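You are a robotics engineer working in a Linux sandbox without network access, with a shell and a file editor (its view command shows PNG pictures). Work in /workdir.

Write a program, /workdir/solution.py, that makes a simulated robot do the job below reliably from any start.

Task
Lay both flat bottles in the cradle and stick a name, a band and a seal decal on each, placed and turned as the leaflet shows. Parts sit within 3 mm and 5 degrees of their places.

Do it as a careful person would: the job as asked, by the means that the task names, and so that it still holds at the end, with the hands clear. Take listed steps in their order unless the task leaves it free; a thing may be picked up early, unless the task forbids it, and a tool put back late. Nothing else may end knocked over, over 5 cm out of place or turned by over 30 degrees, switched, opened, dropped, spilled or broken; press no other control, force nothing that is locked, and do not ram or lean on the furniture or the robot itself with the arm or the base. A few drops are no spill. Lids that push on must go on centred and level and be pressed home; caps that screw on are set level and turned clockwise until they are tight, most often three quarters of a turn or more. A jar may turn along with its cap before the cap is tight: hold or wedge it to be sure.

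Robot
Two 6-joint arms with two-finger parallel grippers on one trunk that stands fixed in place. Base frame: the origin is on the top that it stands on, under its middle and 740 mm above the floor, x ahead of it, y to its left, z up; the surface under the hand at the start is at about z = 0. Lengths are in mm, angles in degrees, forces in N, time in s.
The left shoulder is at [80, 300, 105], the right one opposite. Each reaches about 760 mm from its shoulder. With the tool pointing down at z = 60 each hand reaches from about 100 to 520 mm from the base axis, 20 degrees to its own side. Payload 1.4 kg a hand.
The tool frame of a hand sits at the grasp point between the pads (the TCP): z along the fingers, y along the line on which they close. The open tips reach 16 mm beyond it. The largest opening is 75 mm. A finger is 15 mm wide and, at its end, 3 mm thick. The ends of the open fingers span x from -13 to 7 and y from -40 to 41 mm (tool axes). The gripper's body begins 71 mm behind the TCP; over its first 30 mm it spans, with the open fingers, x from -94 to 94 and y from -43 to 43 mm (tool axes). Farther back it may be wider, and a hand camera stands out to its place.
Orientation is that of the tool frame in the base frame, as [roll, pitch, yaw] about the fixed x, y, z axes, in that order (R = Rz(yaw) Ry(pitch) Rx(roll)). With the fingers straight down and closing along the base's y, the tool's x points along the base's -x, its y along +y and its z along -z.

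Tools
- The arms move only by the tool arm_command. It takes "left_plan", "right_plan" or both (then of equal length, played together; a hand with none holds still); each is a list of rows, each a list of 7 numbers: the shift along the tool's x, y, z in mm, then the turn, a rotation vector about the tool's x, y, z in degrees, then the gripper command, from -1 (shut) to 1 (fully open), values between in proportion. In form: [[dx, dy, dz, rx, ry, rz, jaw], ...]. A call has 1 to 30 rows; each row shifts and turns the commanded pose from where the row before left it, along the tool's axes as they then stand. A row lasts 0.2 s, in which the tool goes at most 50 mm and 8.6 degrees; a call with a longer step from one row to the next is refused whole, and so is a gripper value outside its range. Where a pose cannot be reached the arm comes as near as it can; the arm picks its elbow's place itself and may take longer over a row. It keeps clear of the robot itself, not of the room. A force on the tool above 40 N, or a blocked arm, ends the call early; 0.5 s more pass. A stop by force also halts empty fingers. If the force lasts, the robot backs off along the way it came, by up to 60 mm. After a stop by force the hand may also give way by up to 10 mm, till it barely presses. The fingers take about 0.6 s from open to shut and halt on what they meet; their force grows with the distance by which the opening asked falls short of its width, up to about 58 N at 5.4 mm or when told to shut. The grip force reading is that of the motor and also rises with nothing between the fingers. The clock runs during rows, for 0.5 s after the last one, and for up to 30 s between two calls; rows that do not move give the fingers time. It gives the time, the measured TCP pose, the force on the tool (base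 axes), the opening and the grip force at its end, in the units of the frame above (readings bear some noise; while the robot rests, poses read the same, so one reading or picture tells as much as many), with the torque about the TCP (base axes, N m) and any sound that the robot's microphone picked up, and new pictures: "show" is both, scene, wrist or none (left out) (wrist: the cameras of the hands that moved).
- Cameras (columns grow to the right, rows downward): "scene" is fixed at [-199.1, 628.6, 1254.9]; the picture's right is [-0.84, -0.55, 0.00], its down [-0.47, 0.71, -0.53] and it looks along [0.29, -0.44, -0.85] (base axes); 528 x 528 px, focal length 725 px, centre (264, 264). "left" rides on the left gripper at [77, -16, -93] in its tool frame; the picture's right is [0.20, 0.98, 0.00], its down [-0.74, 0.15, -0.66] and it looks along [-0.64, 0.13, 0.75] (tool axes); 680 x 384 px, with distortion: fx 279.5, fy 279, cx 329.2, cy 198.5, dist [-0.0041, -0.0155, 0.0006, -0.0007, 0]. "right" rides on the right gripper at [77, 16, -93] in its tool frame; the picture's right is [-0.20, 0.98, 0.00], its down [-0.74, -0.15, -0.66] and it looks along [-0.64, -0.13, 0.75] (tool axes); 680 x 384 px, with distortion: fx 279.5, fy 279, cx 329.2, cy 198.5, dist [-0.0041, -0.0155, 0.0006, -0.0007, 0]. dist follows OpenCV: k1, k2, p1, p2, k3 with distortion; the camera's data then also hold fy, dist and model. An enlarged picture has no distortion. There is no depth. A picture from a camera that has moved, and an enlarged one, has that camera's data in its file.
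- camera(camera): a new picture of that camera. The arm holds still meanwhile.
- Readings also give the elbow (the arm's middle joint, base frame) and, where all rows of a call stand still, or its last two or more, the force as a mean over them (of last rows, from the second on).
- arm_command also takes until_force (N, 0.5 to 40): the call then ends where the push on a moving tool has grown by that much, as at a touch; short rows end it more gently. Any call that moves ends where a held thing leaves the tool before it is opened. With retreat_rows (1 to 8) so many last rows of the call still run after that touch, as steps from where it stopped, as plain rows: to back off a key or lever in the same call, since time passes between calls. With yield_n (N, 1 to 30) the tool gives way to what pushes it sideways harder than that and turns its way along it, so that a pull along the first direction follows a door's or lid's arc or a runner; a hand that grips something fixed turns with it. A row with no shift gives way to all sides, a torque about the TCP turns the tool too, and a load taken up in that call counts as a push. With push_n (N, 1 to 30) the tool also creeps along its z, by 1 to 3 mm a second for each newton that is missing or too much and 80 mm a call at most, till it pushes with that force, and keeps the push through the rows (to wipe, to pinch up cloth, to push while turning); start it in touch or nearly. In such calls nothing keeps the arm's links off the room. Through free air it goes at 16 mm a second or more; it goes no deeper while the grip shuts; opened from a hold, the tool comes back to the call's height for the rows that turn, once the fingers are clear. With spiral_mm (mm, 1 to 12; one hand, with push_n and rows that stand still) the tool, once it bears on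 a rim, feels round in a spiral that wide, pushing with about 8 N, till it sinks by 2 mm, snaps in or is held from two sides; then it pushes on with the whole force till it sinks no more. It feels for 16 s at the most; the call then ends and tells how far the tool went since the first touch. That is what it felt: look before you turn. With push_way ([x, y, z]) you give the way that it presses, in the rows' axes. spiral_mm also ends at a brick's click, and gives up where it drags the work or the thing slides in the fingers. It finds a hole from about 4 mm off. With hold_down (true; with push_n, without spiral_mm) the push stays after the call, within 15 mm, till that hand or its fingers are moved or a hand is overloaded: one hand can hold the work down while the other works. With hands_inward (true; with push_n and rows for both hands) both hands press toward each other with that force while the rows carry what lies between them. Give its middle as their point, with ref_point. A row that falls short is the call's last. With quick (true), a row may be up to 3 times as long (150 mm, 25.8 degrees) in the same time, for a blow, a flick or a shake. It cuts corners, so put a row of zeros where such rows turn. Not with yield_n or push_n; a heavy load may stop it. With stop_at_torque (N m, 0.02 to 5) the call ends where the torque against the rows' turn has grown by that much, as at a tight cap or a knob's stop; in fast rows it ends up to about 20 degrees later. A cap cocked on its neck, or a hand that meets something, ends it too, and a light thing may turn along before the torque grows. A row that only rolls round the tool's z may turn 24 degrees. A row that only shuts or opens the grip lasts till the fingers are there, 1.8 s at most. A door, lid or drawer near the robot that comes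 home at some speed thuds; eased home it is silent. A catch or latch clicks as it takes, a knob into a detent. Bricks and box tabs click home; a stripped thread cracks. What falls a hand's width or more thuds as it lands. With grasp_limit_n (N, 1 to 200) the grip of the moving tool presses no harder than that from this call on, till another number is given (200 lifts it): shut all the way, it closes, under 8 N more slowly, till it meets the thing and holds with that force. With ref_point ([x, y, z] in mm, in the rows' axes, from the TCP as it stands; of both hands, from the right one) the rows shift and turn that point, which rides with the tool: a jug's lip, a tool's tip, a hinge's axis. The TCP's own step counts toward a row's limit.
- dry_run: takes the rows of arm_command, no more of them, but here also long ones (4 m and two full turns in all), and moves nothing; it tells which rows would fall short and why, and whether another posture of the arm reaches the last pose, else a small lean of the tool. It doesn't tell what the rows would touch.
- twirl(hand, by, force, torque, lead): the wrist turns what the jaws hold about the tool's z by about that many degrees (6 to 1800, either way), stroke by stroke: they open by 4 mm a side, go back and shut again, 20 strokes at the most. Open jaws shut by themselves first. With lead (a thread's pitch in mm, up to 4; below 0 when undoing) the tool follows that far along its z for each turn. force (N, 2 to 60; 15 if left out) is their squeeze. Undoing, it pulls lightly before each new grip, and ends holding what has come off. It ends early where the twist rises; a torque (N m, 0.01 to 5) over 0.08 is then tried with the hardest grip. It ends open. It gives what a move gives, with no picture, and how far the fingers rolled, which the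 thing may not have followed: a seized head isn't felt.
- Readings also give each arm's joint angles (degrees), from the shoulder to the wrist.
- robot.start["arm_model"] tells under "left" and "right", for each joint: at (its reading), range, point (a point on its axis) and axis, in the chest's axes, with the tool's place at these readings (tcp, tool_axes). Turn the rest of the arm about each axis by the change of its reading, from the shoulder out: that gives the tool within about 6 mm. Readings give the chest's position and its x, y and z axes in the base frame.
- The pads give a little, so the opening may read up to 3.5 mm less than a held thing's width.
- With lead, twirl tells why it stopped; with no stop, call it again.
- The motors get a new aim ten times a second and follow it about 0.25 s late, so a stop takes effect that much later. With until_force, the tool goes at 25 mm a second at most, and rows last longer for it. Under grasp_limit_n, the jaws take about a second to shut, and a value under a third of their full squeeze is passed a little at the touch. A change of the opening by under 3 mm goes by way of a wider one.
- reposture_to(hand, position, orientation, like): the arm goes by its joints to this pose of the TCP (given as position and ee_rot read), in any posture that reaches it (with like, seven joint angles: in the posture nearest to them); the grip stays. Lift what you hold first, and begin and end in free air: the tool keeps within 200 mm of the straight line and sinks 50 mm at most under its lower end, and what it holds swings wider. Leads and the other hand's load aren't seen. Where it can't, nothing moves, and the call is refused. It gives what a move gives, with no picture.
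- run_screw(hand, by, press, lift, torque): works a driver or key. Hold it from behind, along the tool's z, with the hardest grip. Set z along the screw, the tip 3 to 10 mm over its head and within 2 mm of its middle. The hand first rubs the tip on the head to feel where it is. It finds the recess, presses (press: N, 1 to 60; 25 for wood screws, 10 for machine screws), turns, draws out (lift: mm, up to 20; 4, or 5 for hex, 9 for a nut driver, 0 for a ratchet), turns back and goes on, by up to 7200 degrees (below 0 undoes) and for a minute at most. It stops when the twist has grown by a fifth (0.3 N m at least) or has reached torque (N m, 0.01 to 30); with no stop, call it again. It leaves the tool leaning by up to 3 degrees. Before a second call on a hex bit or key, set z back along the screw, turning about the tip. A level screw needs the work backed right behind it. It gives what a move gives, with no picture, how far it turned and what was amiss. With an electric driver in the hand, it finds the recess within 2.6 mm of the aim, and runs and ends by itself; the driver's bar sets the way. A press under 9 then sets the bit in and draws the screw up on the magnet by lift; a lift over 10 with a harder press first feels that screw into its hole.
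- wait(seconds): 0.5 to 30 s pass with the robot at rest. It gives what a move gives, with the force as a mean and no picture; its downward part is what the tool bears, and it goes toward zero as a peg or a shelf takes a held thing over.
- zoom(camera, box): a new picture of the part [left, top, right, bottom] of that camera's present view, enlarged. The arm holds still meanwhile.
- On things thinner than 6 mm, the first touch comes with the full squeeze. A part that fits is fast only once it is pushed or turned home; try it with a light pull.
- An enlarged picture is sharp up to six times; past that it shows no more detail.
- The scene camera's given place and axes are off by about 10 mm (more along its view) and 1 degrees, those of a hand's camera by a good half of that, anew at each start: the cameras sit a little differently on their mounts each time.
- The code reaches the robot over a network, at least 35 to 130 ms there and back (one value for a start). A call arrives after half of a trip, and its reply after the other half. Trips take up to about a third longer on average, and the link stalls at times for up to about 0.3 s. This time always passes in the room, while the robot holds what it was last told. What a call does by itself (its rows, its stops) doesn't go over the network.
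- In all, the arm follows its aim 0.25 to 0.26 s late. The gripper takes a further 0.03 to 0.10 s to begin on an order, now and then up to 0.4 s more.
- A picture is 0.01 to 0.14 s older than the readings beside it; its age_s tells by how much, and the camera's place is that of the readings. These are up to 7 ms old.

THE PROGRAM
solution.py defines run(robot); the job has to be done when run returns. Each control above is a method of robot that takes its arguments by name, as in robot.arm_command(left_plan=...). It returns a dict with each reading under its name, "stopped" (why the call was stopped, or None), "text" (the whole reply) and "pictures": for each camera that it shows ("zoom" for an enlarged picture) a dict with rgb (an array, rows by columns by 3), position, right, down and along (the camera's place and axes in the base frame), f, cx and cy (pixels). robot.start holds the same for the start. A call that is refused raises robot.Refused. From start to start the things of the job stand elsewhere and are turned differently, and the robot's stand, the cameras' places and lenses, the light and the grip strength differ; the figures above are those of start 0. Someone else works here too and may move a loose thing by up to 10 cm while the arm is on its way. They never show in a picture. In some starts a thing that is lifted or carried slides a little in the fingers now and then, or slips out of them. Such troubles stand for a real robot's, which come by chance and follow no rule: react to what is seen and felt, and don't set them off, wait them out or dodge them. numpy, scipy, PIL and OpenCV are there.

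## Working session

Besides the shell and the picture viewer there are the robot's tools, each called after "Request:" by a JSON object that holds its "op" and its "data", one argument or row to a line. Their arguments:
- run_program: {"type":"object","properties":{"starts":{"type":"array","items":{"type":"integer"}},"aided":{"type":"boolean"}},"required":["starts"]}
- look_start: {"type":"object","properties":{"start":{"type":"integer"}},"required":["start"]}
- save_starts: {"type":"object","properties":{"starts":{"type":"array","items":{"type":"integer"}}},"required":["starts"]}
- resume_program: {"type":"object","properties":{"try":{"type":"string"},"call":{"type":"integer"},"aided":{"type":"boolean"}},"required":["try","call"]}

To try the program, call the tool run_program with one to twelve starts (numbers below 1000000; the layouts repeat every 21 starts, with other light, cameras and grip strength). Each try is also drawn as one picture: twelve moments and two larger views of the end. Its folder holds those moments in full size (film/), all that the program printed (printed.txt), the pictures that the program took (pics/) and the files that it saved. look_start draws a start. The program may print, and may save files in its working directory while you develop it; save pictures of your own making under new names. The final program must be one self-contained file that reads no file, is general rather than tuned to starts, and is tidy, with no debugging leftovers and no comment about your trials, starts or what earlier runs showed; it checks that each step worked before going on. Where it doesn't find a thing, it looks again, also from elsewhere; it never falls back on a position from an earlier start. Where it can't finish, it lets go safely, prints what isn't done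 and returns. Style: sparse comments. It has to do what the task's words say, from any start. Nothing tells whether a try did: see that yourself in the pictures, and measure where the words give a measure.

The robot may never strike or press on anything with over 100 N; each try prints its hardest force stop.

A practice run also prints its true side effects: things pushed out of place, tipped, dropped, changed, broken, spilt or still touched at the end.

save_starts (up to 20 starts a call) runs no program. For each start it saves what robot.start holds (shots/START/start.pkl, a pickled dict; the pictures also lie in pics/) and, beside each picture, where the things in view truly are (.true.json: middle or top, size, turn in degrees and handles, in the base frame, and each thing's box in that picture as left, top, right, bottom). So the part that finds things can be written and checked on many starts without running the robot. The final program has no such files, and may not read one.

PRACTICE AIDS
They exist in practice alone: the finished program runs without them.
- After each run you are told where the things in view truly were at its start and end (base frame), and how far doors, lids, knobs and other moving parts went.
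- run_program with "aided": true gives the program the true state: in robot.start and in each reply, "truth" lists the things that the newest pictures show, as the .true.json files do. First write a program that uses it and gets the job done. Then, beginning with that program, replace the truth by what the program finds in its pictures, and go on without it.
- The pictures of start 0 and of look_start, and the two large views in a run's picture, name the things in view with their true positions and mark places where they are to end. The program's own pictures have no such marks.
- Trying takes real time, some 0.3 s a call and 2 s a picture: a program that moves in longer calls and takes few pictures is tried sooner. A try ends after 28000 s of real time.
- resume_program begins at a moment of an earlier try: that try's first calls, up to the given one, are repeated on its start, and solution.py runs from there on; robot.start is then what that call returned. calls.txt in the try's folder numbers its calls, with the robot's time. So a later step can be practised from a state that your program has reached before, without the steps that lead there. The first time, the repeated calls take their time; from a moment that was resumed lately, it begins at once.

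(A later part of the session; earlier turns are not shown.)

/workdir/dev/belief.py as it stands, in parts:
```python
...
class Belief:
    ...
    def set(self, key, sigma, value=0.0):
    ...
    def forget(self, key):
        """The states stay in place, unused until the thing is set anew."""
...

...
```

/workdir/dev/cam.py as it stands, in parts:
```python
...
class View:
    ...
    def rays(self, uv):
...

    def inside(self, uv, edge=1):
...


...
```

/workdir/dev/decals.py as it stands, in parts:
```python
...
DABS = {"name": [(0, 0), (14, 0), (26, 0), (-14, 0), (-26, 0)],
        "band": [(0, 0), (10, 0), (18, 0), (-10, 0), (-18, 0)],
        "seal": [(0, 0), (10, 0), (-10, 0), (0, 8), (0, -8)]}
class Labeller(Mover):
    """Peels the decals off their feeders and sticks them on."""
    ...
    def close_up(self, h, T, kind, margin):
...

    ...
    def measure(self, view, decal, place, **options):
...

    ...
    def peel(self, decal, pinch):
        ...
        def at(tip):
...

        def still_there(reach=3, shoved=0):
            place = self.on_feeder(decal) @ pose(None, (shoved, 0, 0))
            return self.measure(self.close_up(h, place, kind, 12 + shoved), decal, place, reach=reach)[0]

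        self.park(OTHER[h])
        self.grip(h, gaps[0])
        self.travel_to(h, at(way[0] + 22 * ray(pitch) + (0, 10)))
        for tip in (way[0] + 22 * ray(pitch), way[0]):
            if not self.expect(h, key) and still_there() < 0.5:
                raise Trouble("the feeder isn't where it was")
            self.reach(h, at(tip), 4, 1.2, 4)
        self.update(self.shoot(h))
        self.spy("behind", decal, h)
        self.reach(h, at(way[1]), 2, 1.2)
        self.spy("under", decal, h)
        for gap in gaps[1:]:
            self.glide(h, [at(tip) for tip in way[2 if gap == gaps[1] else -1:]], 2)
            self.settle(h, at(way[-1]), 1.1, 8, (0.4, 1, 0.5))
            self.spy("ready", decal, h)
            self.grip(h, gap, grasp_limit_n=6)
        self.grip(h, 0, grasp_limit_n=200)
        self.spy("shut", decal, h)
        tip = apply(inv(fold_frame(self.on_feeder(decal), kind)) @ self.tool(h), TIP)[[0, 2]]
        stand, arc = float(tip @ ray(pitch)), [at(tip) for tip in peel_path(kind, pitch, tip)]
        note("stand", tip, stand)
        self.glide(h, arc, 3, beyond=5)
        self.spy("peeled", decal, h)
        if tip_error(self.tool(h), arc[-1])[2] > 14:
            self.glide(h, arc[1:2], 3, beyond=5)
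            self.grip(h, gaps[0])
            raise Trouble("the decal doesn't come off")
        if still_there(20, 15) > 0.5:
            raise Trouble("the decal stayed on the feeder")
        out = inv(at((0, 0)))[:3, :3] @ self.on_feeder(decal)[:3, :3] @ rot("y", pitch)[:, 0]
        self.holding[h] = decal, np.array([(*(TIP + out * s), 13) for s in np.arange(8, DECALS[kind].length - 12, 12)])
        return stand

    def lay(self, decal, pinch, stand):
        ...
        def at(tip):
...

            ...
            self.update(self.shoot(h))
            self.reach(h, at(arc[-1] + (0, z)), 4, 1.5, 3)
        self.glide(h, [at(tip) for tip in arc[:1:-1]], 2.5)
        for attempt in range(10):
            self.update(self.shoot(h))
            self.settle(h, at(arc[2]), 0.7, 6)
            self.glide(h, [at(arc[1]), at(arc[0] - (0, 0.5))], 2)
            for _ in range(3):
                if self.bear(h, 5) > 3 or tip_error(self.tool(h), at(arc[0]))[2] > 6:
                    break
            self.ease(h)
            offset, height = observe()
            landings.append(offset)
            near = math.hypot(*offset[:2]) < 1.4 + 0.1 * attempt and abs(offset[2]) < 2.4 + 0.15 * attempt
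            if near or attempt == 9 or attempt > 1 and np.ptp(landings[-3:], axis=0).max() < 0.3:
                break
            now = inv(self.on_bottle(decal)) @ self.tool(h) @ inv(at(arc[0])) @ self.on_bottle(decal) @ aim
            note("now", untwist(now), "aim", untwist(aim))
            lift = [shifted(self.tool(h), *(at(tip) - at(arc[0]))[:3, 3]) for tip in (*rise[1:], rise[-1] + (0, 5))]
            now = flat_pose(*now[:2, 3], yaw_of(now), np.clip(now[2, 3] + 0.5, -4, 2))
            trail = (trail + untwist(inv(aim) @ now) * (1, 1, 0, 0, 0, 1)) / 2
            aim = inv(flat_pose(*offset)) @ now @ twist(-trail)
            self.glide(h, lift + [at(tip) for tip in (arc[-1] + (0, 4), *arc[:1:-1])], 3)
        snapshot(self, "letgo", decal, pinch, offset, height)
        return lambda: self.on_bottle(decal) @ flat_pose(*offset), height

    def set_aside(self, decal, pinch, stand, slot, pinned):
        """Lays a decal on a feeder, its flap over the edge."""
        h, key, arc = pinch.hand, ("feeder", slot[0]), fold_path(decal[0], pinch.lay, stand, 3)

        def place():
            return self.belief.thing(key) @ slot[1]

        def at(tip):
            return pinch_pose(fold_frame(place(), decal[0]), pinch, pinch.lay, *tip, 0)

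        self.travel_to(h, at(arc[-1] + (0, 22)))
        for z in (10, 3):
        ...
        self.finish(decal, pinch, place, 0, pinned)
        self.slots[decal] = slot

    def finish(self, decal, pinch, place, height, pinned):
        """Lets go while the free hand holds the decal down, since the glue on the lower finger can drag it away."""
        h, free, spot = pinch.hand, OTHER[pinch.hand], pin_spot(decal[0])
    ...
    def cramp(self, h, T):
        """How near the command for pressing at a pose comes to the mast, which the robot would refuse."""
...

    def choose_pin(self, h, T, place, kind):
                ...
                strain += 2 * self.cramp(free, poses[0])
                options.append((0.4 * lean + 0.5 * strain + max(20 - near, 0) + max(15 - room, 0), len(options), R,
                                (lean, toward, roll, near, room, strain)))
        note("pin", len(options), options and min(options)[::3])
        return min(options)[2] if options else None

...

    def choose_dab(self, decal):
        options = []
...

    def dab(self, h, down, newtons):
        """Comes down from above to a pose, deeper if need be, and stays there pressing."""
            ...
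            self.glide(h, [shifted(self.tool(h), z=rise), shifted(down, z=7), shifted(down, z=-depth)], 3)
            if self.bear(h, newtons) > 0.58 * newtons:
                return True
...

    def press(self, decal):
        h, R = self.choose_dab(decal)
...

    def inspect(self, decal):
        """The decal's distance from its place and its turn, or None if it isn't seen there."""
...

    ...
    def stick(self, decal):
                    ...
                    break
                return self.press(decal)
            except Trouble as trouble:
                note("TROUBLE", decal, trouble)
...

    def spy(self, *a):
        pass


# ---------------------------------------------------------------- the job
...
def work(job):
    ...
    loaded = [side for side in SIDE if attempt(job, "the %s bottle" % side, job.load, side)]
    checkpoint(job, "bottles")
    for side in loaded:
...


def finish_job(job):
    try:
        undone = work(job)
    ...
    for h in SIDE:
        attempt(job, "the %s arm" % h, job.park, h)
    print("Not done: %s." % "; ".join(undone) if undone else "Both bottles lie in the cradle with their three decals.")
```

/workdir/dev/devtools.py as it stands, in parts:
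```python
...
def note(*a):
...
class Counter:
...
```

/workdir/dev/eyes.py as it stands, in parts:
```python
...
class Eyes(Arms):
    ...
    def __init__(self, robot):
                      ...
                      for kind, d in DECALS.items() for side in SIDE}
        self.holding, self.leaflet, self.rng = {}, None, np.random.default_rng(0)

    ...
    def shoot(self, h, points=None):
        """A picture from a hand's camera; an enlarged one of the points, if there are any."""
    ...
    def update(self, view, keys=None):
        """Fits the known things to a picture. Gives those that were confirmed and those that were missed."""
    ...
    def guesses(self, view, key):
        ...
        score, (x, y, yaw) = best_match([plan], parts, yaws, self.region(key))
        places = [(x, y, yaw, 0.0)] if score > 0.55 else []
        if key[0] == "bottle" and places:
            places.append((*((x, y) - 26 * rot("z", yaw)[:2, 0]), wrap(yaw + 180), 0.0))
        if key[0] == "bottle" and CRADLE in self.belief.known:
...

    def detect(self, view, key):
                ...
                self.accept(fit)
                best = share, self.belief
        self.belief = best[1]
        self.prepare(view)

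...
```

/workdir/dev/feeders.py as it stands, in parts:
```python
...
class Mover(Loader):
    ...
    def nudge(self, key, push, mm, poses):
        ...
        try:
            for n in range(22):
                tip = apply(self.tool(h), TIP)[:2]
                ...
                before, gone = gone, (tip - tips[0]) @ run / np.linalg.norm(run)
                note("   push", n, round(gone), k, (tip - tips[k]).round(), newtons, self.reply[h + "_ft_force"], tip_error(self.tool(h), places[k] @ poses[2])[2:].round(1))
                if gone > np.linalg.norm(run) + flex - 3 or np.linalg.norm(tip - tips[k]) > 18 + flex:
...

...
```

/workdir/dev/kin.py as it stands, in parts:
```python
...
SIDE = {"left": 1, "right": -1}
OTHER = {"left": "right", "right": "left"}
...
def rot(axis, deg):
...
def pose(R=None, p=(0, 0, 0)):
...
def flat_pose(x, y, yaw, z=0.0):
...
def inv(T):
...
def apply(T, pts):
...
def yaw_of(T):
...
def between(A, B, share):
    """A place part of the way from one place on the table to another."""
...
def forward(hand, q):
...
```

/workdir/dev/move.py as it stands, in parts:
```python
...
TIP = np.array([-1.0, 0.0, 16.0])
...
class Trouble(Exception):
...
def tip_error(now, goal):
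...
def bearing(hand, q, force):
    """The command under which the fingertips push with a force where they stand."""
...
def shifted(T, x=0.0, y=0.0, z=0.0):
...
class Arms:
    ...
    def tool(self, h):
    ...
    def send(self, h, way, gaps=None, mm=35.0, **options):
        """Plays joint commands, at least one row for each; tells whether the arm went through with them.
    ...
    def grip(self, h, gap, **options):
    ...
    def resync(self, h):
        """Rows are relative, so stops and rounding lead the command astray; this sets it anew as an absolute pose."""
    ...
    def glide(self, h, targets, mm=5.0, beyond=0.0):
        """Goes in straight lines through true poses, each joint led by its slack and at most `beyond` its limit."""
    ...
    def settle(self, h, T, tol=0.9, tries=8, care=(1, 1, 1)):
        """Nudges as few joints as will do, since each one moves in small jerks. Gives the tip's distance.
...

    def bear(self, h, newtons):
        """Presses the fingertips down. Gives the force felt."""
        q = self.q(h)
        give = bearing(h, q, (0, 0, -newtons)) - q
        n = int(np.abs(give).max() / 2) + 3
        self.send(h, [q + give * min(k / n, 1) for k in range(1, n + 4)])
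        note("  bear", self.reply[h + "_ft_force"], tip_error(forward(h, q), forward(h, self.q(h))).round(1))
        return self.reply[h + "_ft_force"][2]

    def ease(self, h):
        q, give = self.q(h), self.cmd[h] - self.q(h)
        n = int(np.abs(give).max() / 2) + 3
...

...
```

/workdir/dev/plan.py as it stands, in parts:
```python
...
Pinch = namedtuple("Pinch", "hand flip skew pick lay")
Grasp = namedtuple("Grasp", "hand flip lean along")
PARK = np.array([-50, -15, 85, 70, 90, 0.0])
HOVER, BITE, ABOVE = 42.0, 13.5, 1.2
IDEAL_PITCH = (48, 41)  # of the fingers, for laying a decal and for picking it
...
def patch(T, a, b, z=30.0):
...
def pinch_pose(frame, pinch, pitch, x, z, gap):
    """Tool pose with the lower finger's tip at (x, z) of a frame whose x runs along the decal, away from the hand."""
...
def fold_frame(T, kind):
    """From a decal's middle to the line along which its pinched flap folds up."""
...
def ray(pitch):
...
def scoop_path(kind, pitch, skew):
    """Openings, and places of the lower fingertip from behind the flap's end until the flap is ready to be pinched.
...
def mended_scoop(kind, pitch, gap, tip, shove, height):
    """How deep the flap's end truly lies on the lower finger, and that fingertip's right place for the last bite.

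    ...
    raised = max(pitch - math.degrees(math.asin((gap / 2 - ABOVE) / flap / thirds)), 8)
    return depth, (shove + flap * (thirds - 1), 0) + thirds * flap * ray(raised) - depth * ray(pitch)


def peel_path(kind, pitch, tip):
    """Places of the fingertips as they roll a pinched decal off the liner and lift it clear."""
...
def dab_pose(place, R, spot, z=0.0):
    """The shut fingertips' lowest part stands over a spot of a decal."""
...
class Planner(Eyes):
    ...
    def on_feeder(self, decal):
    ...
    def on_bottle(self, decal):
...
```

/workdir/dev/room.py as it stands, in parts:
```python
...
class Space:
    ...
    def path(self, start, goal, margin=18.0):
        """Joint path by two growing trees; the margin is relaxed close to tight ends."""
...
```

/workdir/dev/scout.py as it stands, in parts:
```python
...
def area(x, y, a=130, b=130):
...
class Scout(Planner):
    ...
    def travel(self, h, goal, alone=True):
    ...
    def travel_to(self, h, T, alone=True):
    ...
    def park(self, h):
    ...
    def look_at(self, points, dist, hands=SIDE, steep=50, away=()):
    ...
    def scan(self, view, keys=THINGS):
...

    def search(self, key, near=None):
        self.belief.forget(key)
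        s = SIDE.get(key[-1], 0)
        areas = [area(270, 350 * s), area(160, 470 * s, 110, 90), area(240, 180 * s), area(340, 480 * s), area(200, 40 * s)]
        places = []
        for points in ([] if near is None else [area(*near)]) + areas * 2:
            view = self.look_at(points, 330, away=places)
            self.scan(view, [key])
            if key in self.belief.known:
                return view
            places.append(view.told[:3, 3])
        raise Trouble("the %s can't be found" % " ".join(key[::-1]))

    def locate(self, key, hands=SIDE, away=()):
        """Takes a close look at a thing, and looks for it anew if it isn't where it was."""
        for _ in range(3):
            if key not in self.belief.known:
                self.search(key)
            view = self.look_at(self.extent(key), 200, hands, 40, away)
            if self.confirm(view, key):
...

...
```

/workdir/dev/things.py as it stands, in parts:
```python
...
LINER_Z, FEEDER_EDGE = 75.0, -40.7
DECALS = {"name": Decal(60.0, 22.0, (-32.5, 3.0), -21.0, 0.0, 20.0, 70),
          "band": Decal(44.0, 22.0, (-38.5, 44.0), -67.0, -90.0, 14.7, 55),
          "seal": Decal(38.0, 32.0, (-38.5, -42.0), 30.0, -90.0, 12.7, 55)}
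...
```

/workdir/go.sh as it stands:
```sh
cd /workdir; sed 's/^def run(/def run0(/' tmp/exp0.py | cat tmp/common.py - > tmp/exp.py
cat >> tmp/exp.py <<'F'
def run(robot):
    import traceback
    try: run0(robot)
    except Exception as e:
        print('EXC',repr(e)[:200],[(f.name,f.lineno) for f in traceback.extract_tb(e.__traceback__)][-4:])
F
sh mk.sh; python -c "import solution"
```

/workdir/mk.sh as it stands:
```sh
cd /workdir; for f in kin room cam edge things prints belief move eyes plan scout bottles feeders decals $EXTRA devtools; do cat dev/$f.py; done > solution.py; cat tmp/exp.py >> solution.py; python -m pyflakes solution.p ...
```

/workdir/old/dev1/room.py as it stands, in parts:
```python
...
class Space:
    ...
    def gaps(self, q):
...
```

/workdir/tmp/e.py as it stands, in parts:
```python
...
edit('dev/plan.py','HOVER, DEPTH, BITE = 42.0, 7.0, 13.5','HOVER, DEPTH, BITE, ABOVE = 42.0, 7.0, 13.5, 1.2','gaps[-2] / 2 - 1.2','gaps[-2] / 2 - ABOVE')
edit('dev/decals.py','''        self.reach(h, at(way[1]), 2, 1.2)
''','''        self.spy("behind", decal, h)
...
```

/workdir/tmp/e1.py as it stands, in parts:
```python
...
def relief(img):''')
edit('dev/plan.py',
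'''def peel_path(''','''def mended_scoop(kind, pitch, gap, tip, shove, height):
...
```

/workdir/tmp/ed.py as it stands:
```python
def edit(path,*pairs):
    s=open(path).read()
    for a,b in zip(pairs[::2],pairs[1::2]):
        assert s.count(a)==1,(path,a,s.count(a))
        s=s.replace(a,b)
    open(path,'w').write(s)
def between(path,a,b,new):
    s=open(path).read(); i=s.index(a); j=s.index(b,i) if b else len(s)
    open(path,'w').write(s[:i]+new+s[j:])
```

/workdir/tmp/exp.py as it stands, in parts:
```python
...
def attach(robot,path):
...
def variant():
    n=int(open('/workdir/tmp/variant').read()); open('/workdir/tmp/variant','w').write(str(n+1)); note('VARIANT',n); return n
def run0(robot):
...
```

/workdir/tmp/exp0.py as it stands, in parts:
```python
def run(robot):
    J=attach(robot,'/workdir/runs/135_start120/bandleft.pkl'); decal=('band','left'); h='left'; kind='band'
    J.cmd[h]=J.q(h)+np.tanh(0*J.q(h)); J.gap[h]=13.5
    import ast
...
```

```bash
cd /workdir && cat > tmp/e2.py <<'E'
import sys; sys.path.insert(0,'/workdir/tmp')
from ed import *
edit('dev/plan.py',
'''    return depth, (shove + flap * (thirds - 1), 0) + thirds * flap * ray(raised) - depth * ray(pitch)
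''','''    end = (shove, 0) + flap * ray(raised) if thirds == 1 else (shove + flap, 0) + (2 * flap + 1.5) * ray(raised)
    return depth, end - depth * ray(pitch)
''')
between('dev/move.py','    def bear(','    def ease(','''    def bear(self, h, newtons):
        """Presses the fingertips down, less hard where the command would lie too far off. Tells if they meet anything."""
        q = self.q(h)
        give = bearing(h, q, (0, 0, -newtons)) - q
        share = min(1, 72 / np.linalg.norm((forward(h, q + give) - forward(h, q))[:3, 3]))
        n = int(share * np.abs(give).max() / 2) + 3
        self.send(h, [q + share * give * min(k / n, 1) for k in range(1, n + 4)])
        note("  bear", self.reply[h + "_ft_force"], tip_error(forward(h, q), forward(h, self.q(h))).round(1), share)
        return self.reply[h + "_ft_force"][2] > 0.58 * share * newtons

''')
edit('dev/decals.py',
'if self.bear(h, 5) > 3 or','if self.bear(h, 5) or',
'if self.bear(h, newtons) > 0.58 * newtons:','if self.bear(h, newtons):',
'''        def still_there(reach=3, shoved=0):
            place = self.on_feeder(decal) @ pose(None, (shoved, 0, 0))
            return self.measure(self.close_up(h, place, kind, 12 + shoved), decal, place, reach=reach)[0]
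''','''        def fingertips():
            return apply(inv(fold_frame(self.on_feeder(decal), kind)) @ self.tool(h), TIP)[[0, 2]]

        def glance(shoved=0, **options):
            place = self.on_feeder(decal) @ pose(None, (shoved, 0, 0))
            return self.measure(self.close_up(h, place, kind, 12 + shoved), decal, place, **options)

        def mend():
            score, (shove, _, _), height = glance(2, reach=6, held=True)
            lower = fingertips() - ray(pitch)[::-1] * (1, -1) * self.gap[h] / 2
            depth, tip = mended_scoop(kind, pitch, self.gap[h], lower, shove + 2, height)
            note("mend", round(score, 2), round(shove + 2, 1), round(height, 1), round(depth, 1), (tip - lower).round(1))
            if score < 0.4 or shove < 0 and height < 3.5:
                return None
            if depth < 2:
                self.grip(h, gaps[0])
                self.glide(h, [at(way[1]), at(way[0])], 2)
                raise Trouble("the decal was shoved along")
            self.glide(h, [at(tip)], 2)
            self.settle(h, at(tip), 1.1, 4, (0.4, 1, 0.5))
            return max(DECALS[kind].flap - depth, 4)
''',
'still_there() < 0.5','glance(reach=3)[0] < 0.5',
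'still_there(20, 15) > 0.5','glance(15, reach=20)[0] > 0.5',
'''            self.spy("ready", decal, h)
''','''            stand = None if gap else mend()
''',
'''        tip = apply(inv(fold_frame(self.on_feeder(decal), kind)) @ self.tool(h), TIP)[[0, 2]]
        stand, arc = float(tip @ ray(pitch)), [at(tip) for tip in peel_path(kind, pitch, tip)]
        note("stand", tip, stand)
''','''        stand, arc = stand or fingertips() @ ray(pitch), [at(tip) for tip in peel_path(kind, pitch, fingertips())]
        note("stand", fingertips(), stand)
''',
'''        self.slots[decal] = slot

    def finish(''','''        self.slots[decal] = slot
        self.press(place, [(4, 0)])

    def finish(''',
'''                return self.press(decal)
''','''                return self.press(lambda: self.on_bottle(decal), DABS[decal[0]])
''')
between('dev/decals.py','    def choose_dab(','    def dab(','''    def choose_dab(self, place, spots):
        options = []
        for h, yaw, lean, tip in itertools.product(SIDE, range(0, 360, 90), (0, -12, 12, -24, 24, -36, 36), (0, -15, 15)):
            R = rot("z", yaw_of(place) + yaw) @ rot("x", lean) @ rot("y", 180 + tip)
            cost = 0.6 * abs(lean) + abs(tip) + 15 * (yaw % 180 == 0) + 10 * (np.abs(self.q(h) - PARK).max() < 5)
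            if not options or cost < min(options)[0]:
                steps = [(dab_pose(place, R, spot, z), 0) for spot in spots[::2] for z in (2, 25)]
                strain = self.strain(h, steps)
                if strain is not None:
                    options.append((cost + strain + max(self.cramp(h, T) for T, _ in steps), len(options), h, R))
        if not options:
            raise Trouble("no hand can press the decal on")
        return min(options)[2:]

''')
between('dev/decals.py','    def press(','    def inspect(','''    def press(self, place, spots):
        h, R = self.choose_dab(place(), spots)
        note("dab", h, R[:, 2], R[:, 1])
        self.park(OTHER[h])
        self.grip(h, 0)
        self.travel_to(h, dab_pose(place(), R, (0, 0), 25))
        self.update(self.shoot(h))
        for spot in spots:
            if not self.dab(h, dab_pose(place(), R, spot), 12):
                raise Trouble("the decal couldn't be pressed on")
            self.ease(h)
        self.glide(h, [shifted(self.tool(h), z=30)], 5)

''')
edit('dev/eyes.py',
'self.holding, self.leaflet, self.rng = {}, None, np.random.default_rng(0)','self.holding, self.hints, self.leaflet, self.rng = {}, {}, None, np.random.default_rng(0)',
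'''        places = [(x, y, yaw, 0.0)] if score > 0.55 else []
''','''        places = [(x, y, yaw, 0.0)] if score > 0.55 else []
        self.hints[key] = max(self.hints.get(key, (0,)), (score, x, y, yaw))
''',
'''                best = share, self.belief
''','''                best = share, self.belief
                self.hints.pop(key, None)
''')
between('dev/scout.py','    def search(','    def locate(','''    def search(self, key, near=None):
        """Looks over the table for a thing, and more closely at what it glimpses of it."""
        self.belief.forget(key)
        s = SIDE.get(key[-1], 0)
        areas = [area(270, 350 * s), area(160, 470 * s, 110, 90), area(240, 180 * s), area(340, 480 * s), area(200, 40 * s)]
        areas, places, glimpses = ([] if near is None else [area(*near)]) + areas * 2, [], 0
        while areas:
            score, *place = self.hints.pop(key, (0,))
            glimpsed = score > 0.22 and glimpses < 2
            glimpses = glimpses + 1 if glimpsed else 0
            note("search", key, score, place)
            view = self.look_at(*((patch(flat_pose(*place), 105, 70), 270) if glimpsed else (areas.pop(0), 330)), away=places)
            self.scan(view, [key])
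            if key in self.belief.known:
                return view
            places.append(view.told[:3, 3])
        raise Trouble("the %s can't be found" % " ".join(key[::-1]))

''')
E
python tmp/e2.py; cat dev/bottles.py; cat dev/kin.py dev/room.py dev/cam.py
```

```text
# ---------------------------------------------------------------- the bottles

BOTTLE_BALLS = np.array([(x, y, 17, 19) for x in range(-72, 60, 22) for y in (-13, 13)] + [(75, 0, 17, 16)], float)


class Loader(Scout):
    """Lays the bottles in the cradle."""

    def seat_error(self, side):
        D = inv(self.seat(side)) @ self.belief.thing(("bottle", side))
        return np.r_[D[:3, 3], yaw_of(D)]

    def seated(self, side, slack=1.0):
        key = ("bottle", side)
        view = self.locate(key)
        if not self.belief.rest[key]:
            self.detect(view, key)  # only from near do the shoulders tell the neck from the heel
        note("seat error", side, self.seat_error(side))
        return (np.abs(self.seat_error(side)) < np.array([2, 2, 1, 2]) * slack).all()

    def load(self, side, slack=0.9):
        """Brings a bottle to its seat; one that only lies too far forward in its bed is pushed home."""
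        key, failed = ("bottle", side), []
        for attempt in range(7):
            try:
                if self.seated(side, slack + attempt / 15):
                    return True
                grasp, source = self.choose_grasp(key, self.seat(side), failed), self.belief.thing(key)
                bedded = (np.abs(self.seat_error(side) - (7, 0, 0, 0)) < (10, 3, 1, 3)).all()
                try:
                    self.take_bottle(key, grasp)
                    if not bedded:
                        self.carry(grasp.hand, lambda: self.seat(side), self.check_hold)
                    self.set_down(key, grasp.hand, self.seat(side))
                except Trouble as trouble:
                    note("TROUBLE", trouble)
                    failed.append(grasp)
                    if grasp.hand in self.holding and self.opening(grasp.hand) > 50:
                        self.carry(grasp.hand, lambda: source, lambda h: None)
                        self.set_down(key, grasp.hand, source)
                    raise
            except Trouble as trouble:
                note("TROUBLE", trouble)
                self.free_hands()
        raise Trouble("it won't lie in the cradle")

    def take_bottle(self, key, grasp):
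        h, held = grasp.hand, ("held", grasp.hand)

        def goal(z=0.0):
            return shifted(self.grasp_pose(self.belief.thing(key), grasp), z=z)

        self.park(OTHER[h])
        self.grip(h, 75)
        self.travel_to(h, goal(HOVER))
        for height in (HOVER, HOVER, 0):
            self.reach(h, goal(height), 6, 1.5, 3)
            if not self.confirm(self.shoot(h), key):
                raise Trouble("the bottle isn't where it was")
        if self.reach(h, goal(), 4, 1.5, 4) > 4:
            raise Trouble("the hand doesn't get down to the bottle")
        self.grip(h, 0, grasp_limit_n=200)
        if not 52 < self.opening(h) < 61:
            raise Trouble("the bottle wasn't grasped")
        seen, aimed = inv(self.tool(h)) @ self.belief.thing(key), inv(self.grasp_pose(np.eye(4), grasp))
        x, _, z = (inv(aimed) @ seen)[:3, 3]
        self.belief.rest[held] = aimed @ pose(None, (x, 0, z))
        self.belief.set(held, (1.5, 0.4, 1.5, 0.6, 1.5, 0.6))
        self.belief.rest[key] = 0.0
        self.belief.forget(key)
        self.holding[h] = key, placed(self.belief.thing(held), BOTTLE_BALLS)

    def check_hold(self, h):
        """Looks where the bottle sits in the fingers, and where the hand is."""
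        view, held = self.shoot(h), ("held", h)
        for slide in (0.5, 4, 10):
            if self.opening(h) < 50:
                break
            self.belief.loosen(held, (slide, 0.05, slide, 0.05, slide, 0.05))
            if held in self.update(view)[0]:
                note("held", self.belief.x[self.belief.at[held]])
                self.holding[h][1][:] = placed(self.belief.thing(held), BOTTLE_BALLS)
                return
        raise Trouble("the bottle isn't held as it should be")

    def carry(self, h, place, check):
        """Lifts the held bottle and brings it to just above a place."""
        def goal(x, z):
            return place() @ pose(None, (x, 0, z)) @ inv(self.belief.thing(("held", h)))

        if not self.glide(h, [shifted(self.tool(h), z=HOVER)], 8):
            raise Trouble("the bottle couldn't be lifted")
        check(h)
        self.travel_to(h, goal(3, HOVER))
        for x, z, tol in ((3, HOVER - 10, 2), (3, 22, 0.9), (1, 3, 0.9)):
            check(h)
            self.reach(h, goal(x, z), 4, tol, 5)
        check(h)

    def set_down(self, key, h, place):
        """Lowers the held bottle, draws it back against the stop at its heel, and lets go."""
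        B, held = self.belief, ("held", h)
        self.reach(h, place @ inv(B.thing(held)), 2, 0.8, 5)
        self.glide(h, [place @ pose(None, (-1.5, 0, 0)) @ inv(B.thing(held))], 1)
        T = self.tool(h) @ B.thing(held)
        self.grip(h, 75)
        del self.holding[h]
        B.forget(held)
        B.set(key, (1.5, 1.5, 1), (T[0, 3], T[1, 3], yaw_of(T)))
        B.rest[key] = float(place[2, 3])
        self.glide(h, [shifted(self.tool(h), z=HOVER)], 8)

    def free_hands(self):
        """Rises from wherever a step has failed; only a decal is kept hold of."""
        for h in SIDE:
            if h in self.holding and self.holding[h][0][0] == "bottle":
                self.grip(h, 75)
                del self.holding[h]
                self.belief.forget(("held", h))
            for _ in range(6):
                if self.space(h).clearance(self.q(h)) > 15:
                    break
                try:
                    self.glide(h, [shifted(self.tool(h), z=12)], 6)
                except Trouble:
                    break
import copy
import itertools
import math
import re
from collections import namedtuple

import cv2
import numpy as np
from scipy.optimize import least_squares
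from scipy.spatial.transform import Rotation

SIDE = {"left": 1, "right": -1}
OTHER = {"left": "right", "right": "left"}
LIMITS = np.array([[-148, 148], [-88, 118], [2, 175], [-88, 88], [2, 178], [-118, 118]], float)
WRIST_TO_TCP = np.array([44.0, 0.0, 166.3])


def rot(axis, deg):
    c, s = math.cos(math.radians(deg)), math.sin(math.radians(deg))
    if axis == "x":
        return np.array([[1, 0, 0], [0, c, -s], [0, s, c]])
    if axis == "y":
        return np.array([[c, 0, s], [0, 1, 0], [-s, 0, c]])
    return np.array([[c, -s, 0], [s, c, 0], [0, 0, 1]])


def pose(R=None, p=(0, 0, 0)):
    T = np.eye(4)
    if R is not None:
        T[:3, :3] = R
    T[:3, 3] = p
    return T


def flat_pose(x, y, yaw, z=0.0):
    return pose(rot("z", yaw), (x, y, z))


def inv(T):
    return pose(T[:3, :3].T, -T[:3, :3].T @ T[:3, 3])


def apply(T, pts):
    return np.asarray(pts, float) @ T[:3, :3].T + T[:3, 3]


def twist(v):
    """Pose from a shift (mm) and a rotation vector (degrees)."""
    return pose(cv2.Rodrigues(np.radians(np.asarray(v[3:6], float)))[0], v[:3])


def untwist(T):
    return np.r_[T[:3, 3], np.degrees(Rotation.from_matrix(T[:3, :3]).as_rotvec())]


def yaw_of(T):
    return math.degrees(math.atan2(T[1, 0], T[0, 0]))


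def wrap(deg):
    return (deg + 180.0) % 360.0 - 180.0


def between(A, B, share):
    """A place part of the way from one place on the table to another."""
    return flat_pose(*(A + (B - A) * share)[:2, 3], yaw_of(A) + share * wrap(yaw_of(B) - yaw_of(A)))


def apart(A, B):
    return float(np.linalg.norm((A - B)[:2, 3])), abs(wrap(yaw_of(A) - yaw_of(B)))


def link_frames(hand, q):
    """Frames after each joint, and the tool frame."""
    s = SIDE[hand]
    T1 = pose(rot("z", -s * q[0]), (60, 300 * s, 105))
    T2 = T1 @ pose(rot("y", q[1]), (20, 0, 0))
    T3 = T2 @ pose(rot("y", q[2]), (0, 0, 264))
    T4 = T3 @ pose(rot("y", q[3]), (-60, 0, 245))
    T5 = T4 @ pose(rot("x", s * (90 - q[4])), (0, 0, 74))
    T6 = T5 @ pose(rot("z", -s * q[5]))
    return [T1, T2, T3, T4, T5, T6, T6 @ pose(None, WRIST_TO_TCP)]


def forward(hand, q):
    return link_frames(hand, q)[-1]


def inverse(hand, T):
    """Joint angles with the elbow up, or None where the wrist is out of reach."""
    s = SIDE[hand]
    w = T[:3, 3] - T[:3, :3] @ WRIST_TO_TCP - (60, 300 * s, 105)
    az = math.degrees(math.atan2(w[1], w[0]))
    M = rot("z", -az) @ T[:3, :3]
    side = math.degrees(math.asin(np.clip(-M[1, 2], -1, 1)))
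    pitch = math.degrees(math.atan2(M[0, 2], M[2, 2]))
    pitch = (pitch + 30) % 360 - 30
    roll = math.degrees(math.atan2(M[1, 0], M[1, 1]))
    r = math.hypot(w[0], w[1]) - 20 - 74 * math.sin(math.radians(pitch))
    z = w[2] - 74 * math.cos(math.radians(pitch))
    a, b, d = 264.0, math.hypot(60, 245), math.hypot(r, z)
    if not abs(a - b) + 1 < d < a + b - 1:
        return None
    q2 = math.degrees(math.atan2(r, z) - math.acos((a * a + d * d - b * b) / (2 * a * d)))
    q3 = math.degrees(math.acos((d * d - a * a - b * b) / (2 * a * b)) + math.atan2(60, 245))
    return np.array([-s * az, q2, q3, pitch - q2 - q3, 90 - s * side, -s * roll])


def joint_room(q):
    return -99.0 if q is None else float(min((q - LIMITS[:, 0]).min(), (LIMITS[:, 1] - q).min()))


# ---------------------------------------------------------------- clearance and paths

LINK_BALLS = [  # frame index, centre, radius
    (0, (0, 0, -65), 45), (0, (12, 0, -5), 50),
    (1, (0, 0, 55), 38), (1, (0, 0, 100), 34), (1, (0, 0, 145), 34), (1, (0, 0, 190), 36), (1, (0, 0, 230), 42),
    (2, (0, 0, 0), 60), (2, (-45, 0, 45), 58), (2, (-60, 0, 95), 30), (2, (-60, 0, 140), 28),
    (2, (-60, 0, 185), 30), (3, (0, 0, 0), 42), (3, (-35, 0, 40), 26), (3, (-58, 0, 74), 34),
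    (3, (-82, 0, 74), 33), (5, (0, 0, 0), 34), (5, (0, 0, 32), 31), (5, (0, 0, 60), 31),
]
BODY_BALLS = [((x, y, -80), 15) for x in (-78, -52, -27, -3) for y in (-30, 0, 30)] + [
    ((-78, 0, -103), 16), ((5, 0, -120), 9), ((30, -6, -114), 9), ((55, -12, -108), 11), ((82, -17, -100), 19)]
BLADE_BALLS = [((1, 1.5, 11), 6), ((-1, 2, 1), 8), ((-3, 3, -11), 10), ((-3, 5, -26), 10), ((-18, 5, -26), 10),
               ((-3, 8, -43), 11), ((-28, 8, -43), 13), ((-3, 10, -60), 12), ((-28, 10, -60), 13),
               ((-52, 10, -58), 13), ((-75, 10, -64), 11)]
MAST = np.array([(0, 0, 10, 52), (0, 0, 55, 42)] + [(-0.36 * (z - 70), 0, z, 27) for z in range(90, 560, 30)], float)
FOOT = np.array([33.0, 97.0, 55.0])  # half sizes of the box that the robot keeps clear round an arm's foot
N_LINK = len(LINK_BALLS)
N_TIP = 10  # the last balls are the ends of the two fingers
_link_frame = np.array([b[0] for b in LINK_BALLS])
_link_point = np.array([b[1] for b in LINK_BALLS], float)


def hand_balls(hand, gap):
    blades = [(c[0], s * (c[1] + gap / 2), c[2], r) for c, r in BLADE_BALLS[::-1] for s in (1, -1)]
    return np.array([(c[0], c[1] * SIDE[hand], c[2], r) for c, r in BODY_BALLS] + blades, float)


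def arm_balls(hand, q, tool):
    F = np.array(link_frames(hand, q))
    G = F[_link_frame]
    links = np.einsum("nij,nj->ni", G[:, :3, :3], _link_point) + G[:, :3, 3]
    return np.c_[np.r_[links, apply(F[-1], tool[:, :3])], np.r_[[b[2] for b in LINK_BALLS], tool[:, 3]]]


def placed(T, balls):
    return np.c_[apply(T, balls[:, :3]), balls[:, 3]]


def ball_gaps(a, b):
    d = np.sqrt(((a[:, None, :3] - b[None, :, :3]) ** 2).sum(2))
    return (d - a[:, 3:] - b[:, 3]).min(1)


def box_distance(p, half):
    out = np.abs(p) - half
    return np.linalg.norm(np.maximum(out, 0), axis=-1) + np.minimum(out.max(-1), 0)


class Space:
    """Free space of one arm among boxes (pose, half sizes), the mast, the table and the other arm."""

    def __init__(self, hand, boxes, other, tool, base=np.eye(4), bias=np.zeros(6)):
        self.hand, self.tool, self.base, self.bias = hand, tool, base, bias
        self.into = np.array([inv(T) for T, _ in boxes])
        self.half = np.array([h for _, h in boxes], float)
        self.fixed = np.r_[MAST, other]

    def distance(self, p):
        d = box_distance(p @ self.into[:, :3, :3].transpose(0, 2, 1) + self.into[:, None, :3, 3], self.half[:, None])
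        return np.minimum(d.min(0), p[:, 2])

    def room_gaps(self, q):
        b = arm_balls(self.hand, q + self.bias, self.tool)[2:]
        return self.distance(apply(self.base, b[:, :3])) - b[:, 3]

    def robot_gaps(self, q):
        b = arm_balls(self.hand, q, self.tool)
        gaps = ball_gaps(b[2:], self.fixed)
        foot = box_distance(np.abs(b[13:, :3]) - (60, 300, 0), FOOT) - b[13:, 3] + 6
        gaps[11:] = np.min([gaps[11:], ball_gaps(b[13:], b[:7]), foot], 0)
        gaps[N_LINK - 2:] = np.minimum(gaps[N_LINK - 2:], ball_gaps(b[N_LINK:], b[7:11]))
        return gaps

    def clearance(self, q, tips=True):
        if joint_room(q) < 1.5:
            return -99.0
        room = self.room_gaps(q)
        return float(min(room.min() if tips else room[:-N_TIP].min(), self.robot_gaps(q).min() - 4))

    def line_free(self, a, b, need):
        n = int(np.abs((b - a) * (1, 1, 1, 0.7, 0.5, 0.4)).max() / 1.6) + 1
        order = sorted(range(1, n + 1), key=lambda k: -(k & -k))
        return all(self.clearance(a + (b - a) * k / n) >= need(a + (b - a) * k / n) for k in order)

    def path(self, start, goal, margin=18.0):
        """Joint path by two growing trees; the margin is relaxed close to tight ends."""
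        ends = [(q, min(self.clearance(q), margin) - 1.5) for q in (start, goal)]

        def need(q):
            return min([margin] + [c + 0.8 * max(np.abs(q - e).max() - 3, 0) for e, c in ends])

        if self.line_free(start, goal, need):
            return [start, goal]
        rng = np.random.default_rng(1)
        low = np.maximum(np.minimum(start, goal) - (35, 45, 35, 50, 40, 50), LIMITS[:, 0] + 4)
        high = np.minimum(np.maximum(start, goal) + (35, 15, 25, 25, 40, 50), LIMITS[:, 1] - 4)
        trees = [([start], [-1]), ([goal], [-1])]

        def grow(tree, target, reach):
            nodes, parents = tree
            i = int(np.argmin(np.linalg.norm(np.array(nodes) - target, axis=1)))
            step = target - nodes[i]
            new = nodes[i] + step * min(1.0, reach / (np.linalg.norm(step) + 1e-9))
            if not self.line_free(nodes[i], new, need):
                return False
            nodes.append(new)
            parents.append(i)
            return True

        def chain(tree):
            i, out = len(tree[0]) - 1, []
            while i >= 0:
                out.append(tree[0][i])
                i = tree[1][i]
            return out

        for k in range(900):
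            a, b = trees[k % 2], trees[1 - k % 2]
            if grow(a, rng.uniform(low, high), rng.choice((12, 30, 60))) and grow(b, a[0][-1], 1e3):
                way = chain(trees[0])[::-1] + chain(trees[1])[1:]
                break
        else:
            return None
        for _ in range(25):
            if len(way) < 3:
                break
            i, j = sorted(rng.choice(len(way) - 1, 2, replace=False))
            a, b = (way[n] + (way[n + 1] - way[n]) * rng.choice((0, rng.random(), 1)) for n in (i, j))
            if self.line_free(a, b, need):
                way = way[:i + 1] + [a, b] + way[j + 1:]
                way = [q for n, q in enumerate(way) if n == 0 or np.abs(q - way[n - 1]).max() > 1e-6]
        return way


def box(T, low, high):
    low, high = np.array(low, float), np.array(high, float)
    return T @ pose(None, (low + high) / 2), (high - low) / 2


# ---------------------------------------------------------------- pictures

class View:
    """A picture with its lens; `told` is the camera's pose as the robot reports it."""

    def __init__(self, pic, stance=None):
        self.rgb = np.asarray(pic["rgb"])
        self.f = np.array([pic["f"], pic.get("fy", pic["f"])], float)
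        self.c = np.array([pic["cx"], pic["cy"]], float) - 0.5
        self.dist = np.array(pic["dist"], float) if pic.get("dist") is not None else np.zeros(5)
        u, _, vt = np.linalg.svd(np.c_[pic["right"], pic["down"], pic["along"]])
        self.told = pose(u @ vt, pic["position"])
        self.size = np.array(self.rgb.shape[1::-1])
        self.stance, self.maps = stance, {}
        self.mask, self.screens, self.balls = np.zeros(self.rgb.shape[:2], np.float32), [], MAST

    def pixel(self, P):
        """Pixels of points given in the camera's frame."""
        xy = P[..., :2] / np.maximum(P[..., 2:], 1e-3)
        if self.dist.any():
            k1, k2, p1, p2, k3 = self.dist
            x, y = xy[..., 0], xy[..., 1]
            r2 = np.minimum(x * x + y * y, 2.6)
            k = 1 + r2 * (k1 + r2 * (k2 + r2 * k3))
            xy = np.stack([x * k + 2 * p1 * x * y + p2 * (r2 + 2 * x * x),
                           y * k + p1 * (r2 + 2 * y * y) + 2 * p2 * x * y], -1)
        return xy * self.f + self.c

    def rays(self, uv):
        K = np.array([[self.f[0], 0, self.c[0]], [0, self.f[1], self.c[1]], [0, 0, 1]])
        xy = cv2.undistortPoints(np.asarray(uv, float).reshape(-1, 1, 2), K, self.dist).reshape(-1, 2)
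        return np.c_[xy, np.ones(len(xy))]

    def inside(self, uv, edge=1):
        return ((uv >= edge) & (uv <= self.size - 1 - edge)).all(-1)


def sample(img, uv):
    uv = np.asarray(uv, np.float32)
    flat = uv.reshape(-1, 2)
    pad = 1000 - len(flat) % 1000
    grid = np.pad(flat, ((0, pad), (0, 0))).reshape(-1, 1000, 2)
    out = cv2.remap(img, grid, None, cv2.INTER_LINEAR, borderMode=cv2.BORDER_REPLICATE)
    return out.reshape(-1, *img.shape[2:])[:len(flat)].reshape(*uv.shape[:-1], *img.shape[2:])
```

```bash
cd /workdir && cat > tmp/e3.py <<'E'
import sys; sys.path.insert(0,'/workdir/tmp')
from ed import *
edit('dev/kin.py','from scipy.optimize import least_squares\n','',
'import copy\n','''"""Lays two flat bottles in their cradle and sticks a name, a band and a seal decal on each.

The arms are soft and their readings are off, so a Kalman filter learns their errors, and the places of the things,
from outlines in the hand cameras' pictures. A decal is scooped up by the flap that overhangs its feeder, laid down
and lifted again until a picture shows it in its place, held there by the other hand while the first lets go, and
pressed on. Lengths are in mm, angles in degrees.
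"""
import copy
''',
'''WRIST_TO_TCP = np.array([44.0, 0.0, 166.3])

''','''WRIST_TO_TCP = np.array([44.0, 0.0, 166.3])


# ---------------------------------------------------------------- poses and kinematics
''')
between('dev/cam.py','    def rays(','    def inside(','')
edit('dev/plan.py','PARK = np.array([-50, -15, 85, 70, 90, 0.0])\n','PARK, REST = np.array([-50, -15, 85, 70, 90, 0.0]), np.array([-40, 10, 70, 75, 90, 0.0])\n')
edit('dev/decals.py',
''', len(options), R,
                                (lean, toward, roll, near, room, strain)))
        note("pin", len(options), options and min(options)[::3])
''',''', len(options), R))
        note("pin", len(options), options and round(min(options)[0]))
''',
'''
    def spy(self, *a):
        pass
''','',
'''job.park, h)''','''job.travel, h, REST, False)''')
import re
s=open('dev/decals.py').read(); s=re.sub(r' *self\.spy\(.*\n','',s); open('dev/decals.py','w').write(s)
E
python tmp/e3.py
cat > tmp/strip.py <<'E'
import ast,re,subprocess,sys
names='kin room cam edge things prints belief move eyes plan scout bottles feeders decals'.split()
src=''.join(open('/workdir/dev/%s.py'%n).read() for n in names)
tree=ast.parse(src); lines=src.split('\n'); drop=set()
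for node in ast.walk(tree):
    for field in ('body','orelse','finalbody'):
        body=getattr(node,field,None)
        if isinstance(body,list):
            gone=[s for s in body if isinstance(s,ast.Expr) and isinstance(s.value,ast.Call) and getattr(s.value.func,'id','') in ('note','keep','snapshot','checkpoint')]
            assert not body or len(gone)<len(body),node.lineno
            for s in gone: drop|=set(range(s.lineno-1,s.end_lineno))
src='\n'.join(l for i,l in enumerate(lines) if i not in drop)
tree=ast.parse(src); lines=src.split('\n')
for node in ast.walk(tree):
    if isinstance(node,ast.ExceptHandler) and node.name and not any(isinstance(n,ast.Name) and n.id==node.name for n in ast.walk(node)):
        lines[node.lineno-1]=lines[node.lineno-1].replace(' as '+node.name,'')
src='\n'.join(lines).replace('def finish_job(job):\n','def run(robot):\n    job = Labeller(robot)\n').rstrip()+'\n'
open('/workdir/tmp/final.py','w').write(src)
print(len(lines),'lines; longest',max(map(len,lines)))
E
python tmp/strip.py; python -m pyflakes tmp/final.py; python - <<'E'
import ast,collections,re
src=open('/workdir/tmp/final.py').read(); t=ast.parse(src)
words=collections.Counter(re.findall(r'\w+',src))
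defs=[n.name for n in ast.walk(t) if isinstance(n,(ast.FunctionDef,ast.ClassDef))]+[x.id for n in t.body if isinstance(n,ast.Assign) for y in n.targets for x in ast.walk(y) if isinstance(x,ast.Name)]
print('unused',[d for d in defs if words[d]<2])
for f in ast.walk(t):
    if isinstance(f,ast.FunctionDef):
        st={n.id for n in ast.walk(f) if isinstance(n,ast.Name) and isinstance(n.ctx,ast.Store)}|{a.arg for a in f.args.args}
        ld={n.id for n in ast.walk(f) if isinstance(n,ast.Name) and isinstance(n.ctx,ast.Load)}
        if st-ld-{'_','self'}: print(f.name,st-ld-{'_','self'})
print([ (i+1,len(l)) for i,l in enumerate(src.split('\n')) if len(l)>124])
E
cat > tmp/whole.py <<'E'
def run(robot):
    J=Labeller(Counter(robot))
    finish_job(J)
    print('calls',J.robot.n)
E
sed -n '114,128p' dev/devtools.py; cp tmp/whole.py tmp/exp0.py; sh go.sh
```

```text
2435 lines; longest 126
unused []
nudge {'n'}
[(1427, 125), (1577, 126), (2342, 125)]
def relative(job, decal):
    """True offset of a decal from its place on the bottle, in the decal's axes."""
    T = job.robot.truth
    b = [t for t in T if "bottle" in t["name"]]
    d = [t for t in T if decal[0] in t["name"] and "carton" not in t["name"]]
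    if not b or not d:
        return None
    P = job.on_bottle(decal)[:2, 3]
    b, d = (min(l, key=lambda t: np.linalg.norm(t["centre"][:2] - P)) for l in (b, d))
    D = inv(flat_pose(*b["centre"][:2], b["yaw"] + 90) @ flat_pose(DECALS[decal[0]].along, 0, DECALS[decal[0]].turn)) @ flat_pose(*d["centre"][:2], d["yaw"] + 90 * (decal[0] == "name"))
    return (D[:2, 3].round(1).tolist(), round(yaw_of(D)), d["centre"][2], d["tilt"]) if np.linalg.norm(D[:2, 3]) < 40 else None


np.set_printoptions(precision=2, suppress=True, linewidth=170)
NOSNAP=[]
python3.13: No module named pyflakes
```

```bash
cd /workdir && sed -i 's/            for n in range(22):/            for _ in range(22):/; s/note("   push", n, /note("   push", /' dev/feeders.py && cat > tmp/exp0.py <<'E'
def run(robot):
    J=attach(robot,'/workdir/runs/135_start120/bandleft.pkl'); decal=('band','left'); h='left'; kind='band'
    J.gap[h]=13.5; J.hints={}; J.adrift=set(SIDE)
    J.slots[decal]=('right',flat_pose(-37.5,3,0,LINER_Z+0.3)); pinch=Pinch('left',0,0,45,50); pitch=45
    J.resync(h); J.resync('right')
    F=fold_frame(J.on_feeder(decal),'band'); way=scoop_path(kind,45,0)[1]
    J.glide(h,[pinch_pose(F,pinch,45,*t,13.5) for t in (way[1],way[0],way[0]+22*ray(45)+(0,10))],2)
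    J.press(lambda: J.on_feeder(decal),[(4,0)])
    J.stick(decal)
    J.stick(('band','right'))
    J.search(('feeder','left'))
    for h in SIDE: J.travel(h,REST,False)
E
sh go.sh
```

```text
(no output)
```

Request:
{"op": "resume_program", "data": {
  "try": "135_start120",
  "call": 508,
  "aided": true
}}

```text
start 120: the program ran to its end; ended at 1334 s after 211 calls; force stops 0; side effects: none; picture: runs/138_start120/film.png
truly, at the start (base frame, mm): flat red bottle middle [211.0, 353.0, 17.0], turned -115.0 degrees; band decal middle [122.0, 204.0, 75.0], turned 30.0 degrees; name decal middle [147.0, 171.0, 75.0], turned -60.0 degrees; blue seal decal middle [164.0, 129.0, 75.0], turned 30.0 degrees; flat red bottle middle [288.0, -381.0, 17.0], turned -120.0 degrees; band decal middle [292.0, -177.0, 75.0], turned -5.0 degrees; name decal middle [294.0, -218.0, 75.0], turned -95.0 degrees; green seal decal middle [284.0, -262.0, 75.0], turned -5.0 degrees; decal feeder middle [326.0, -224.0, 38.0], turned -95.0 degrees; name decal carton middle [560.0, -390.0, 35.0], turned -87.0 degrees; decal feeder middle [177.0, 184.0, 38.0], turned -60.0 degrees; decal squeegee middle [315.0, -60.0, 30.0], turned -90.0 degrees; leaflet middle [496.0, -4.0, 133.0], turned -91.0 degrees; seal decal carton middle [550.0, -565.0, 35.0], turned -95.0 degrees
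truly, at the end (base frame, mm): flat red bottle middle [167.0, 9.0, 43.0], turned -90.0 degrees; band decal middle [100.0, 9.0, 60.0], turned -90.0 degrees; name decal middle [147.0, 8.0, 60.0], turned -90.0 degrees; blue seal decal middle [164.0, 129.0, 75.0], turned 30.0 degrees; flat red bottle middle [168.0, -128.0, 43.0], turned -90.0 degrees; band decal middle [102.0, -128.0, 60.0], turned -89.0 degrees; name decal middle [147.0, -128.0, 60.0], turned -90.0 degrees; green seal decal middle [249.0, -288.0, 75.0], turned -35.0 degrees; seal decal carton middle [550.0, -565.0, 35.0], turned -95.0 degrees; decal feeder middle [304.0, -276.0, 38.0], turned -125.0 degrees; name decal carton middle [560.0, -390.0, 35.0], turned -87.0 degrees; decal feeder middle [177.0, 184.0, 38.0], turned -60.0 degrees
```

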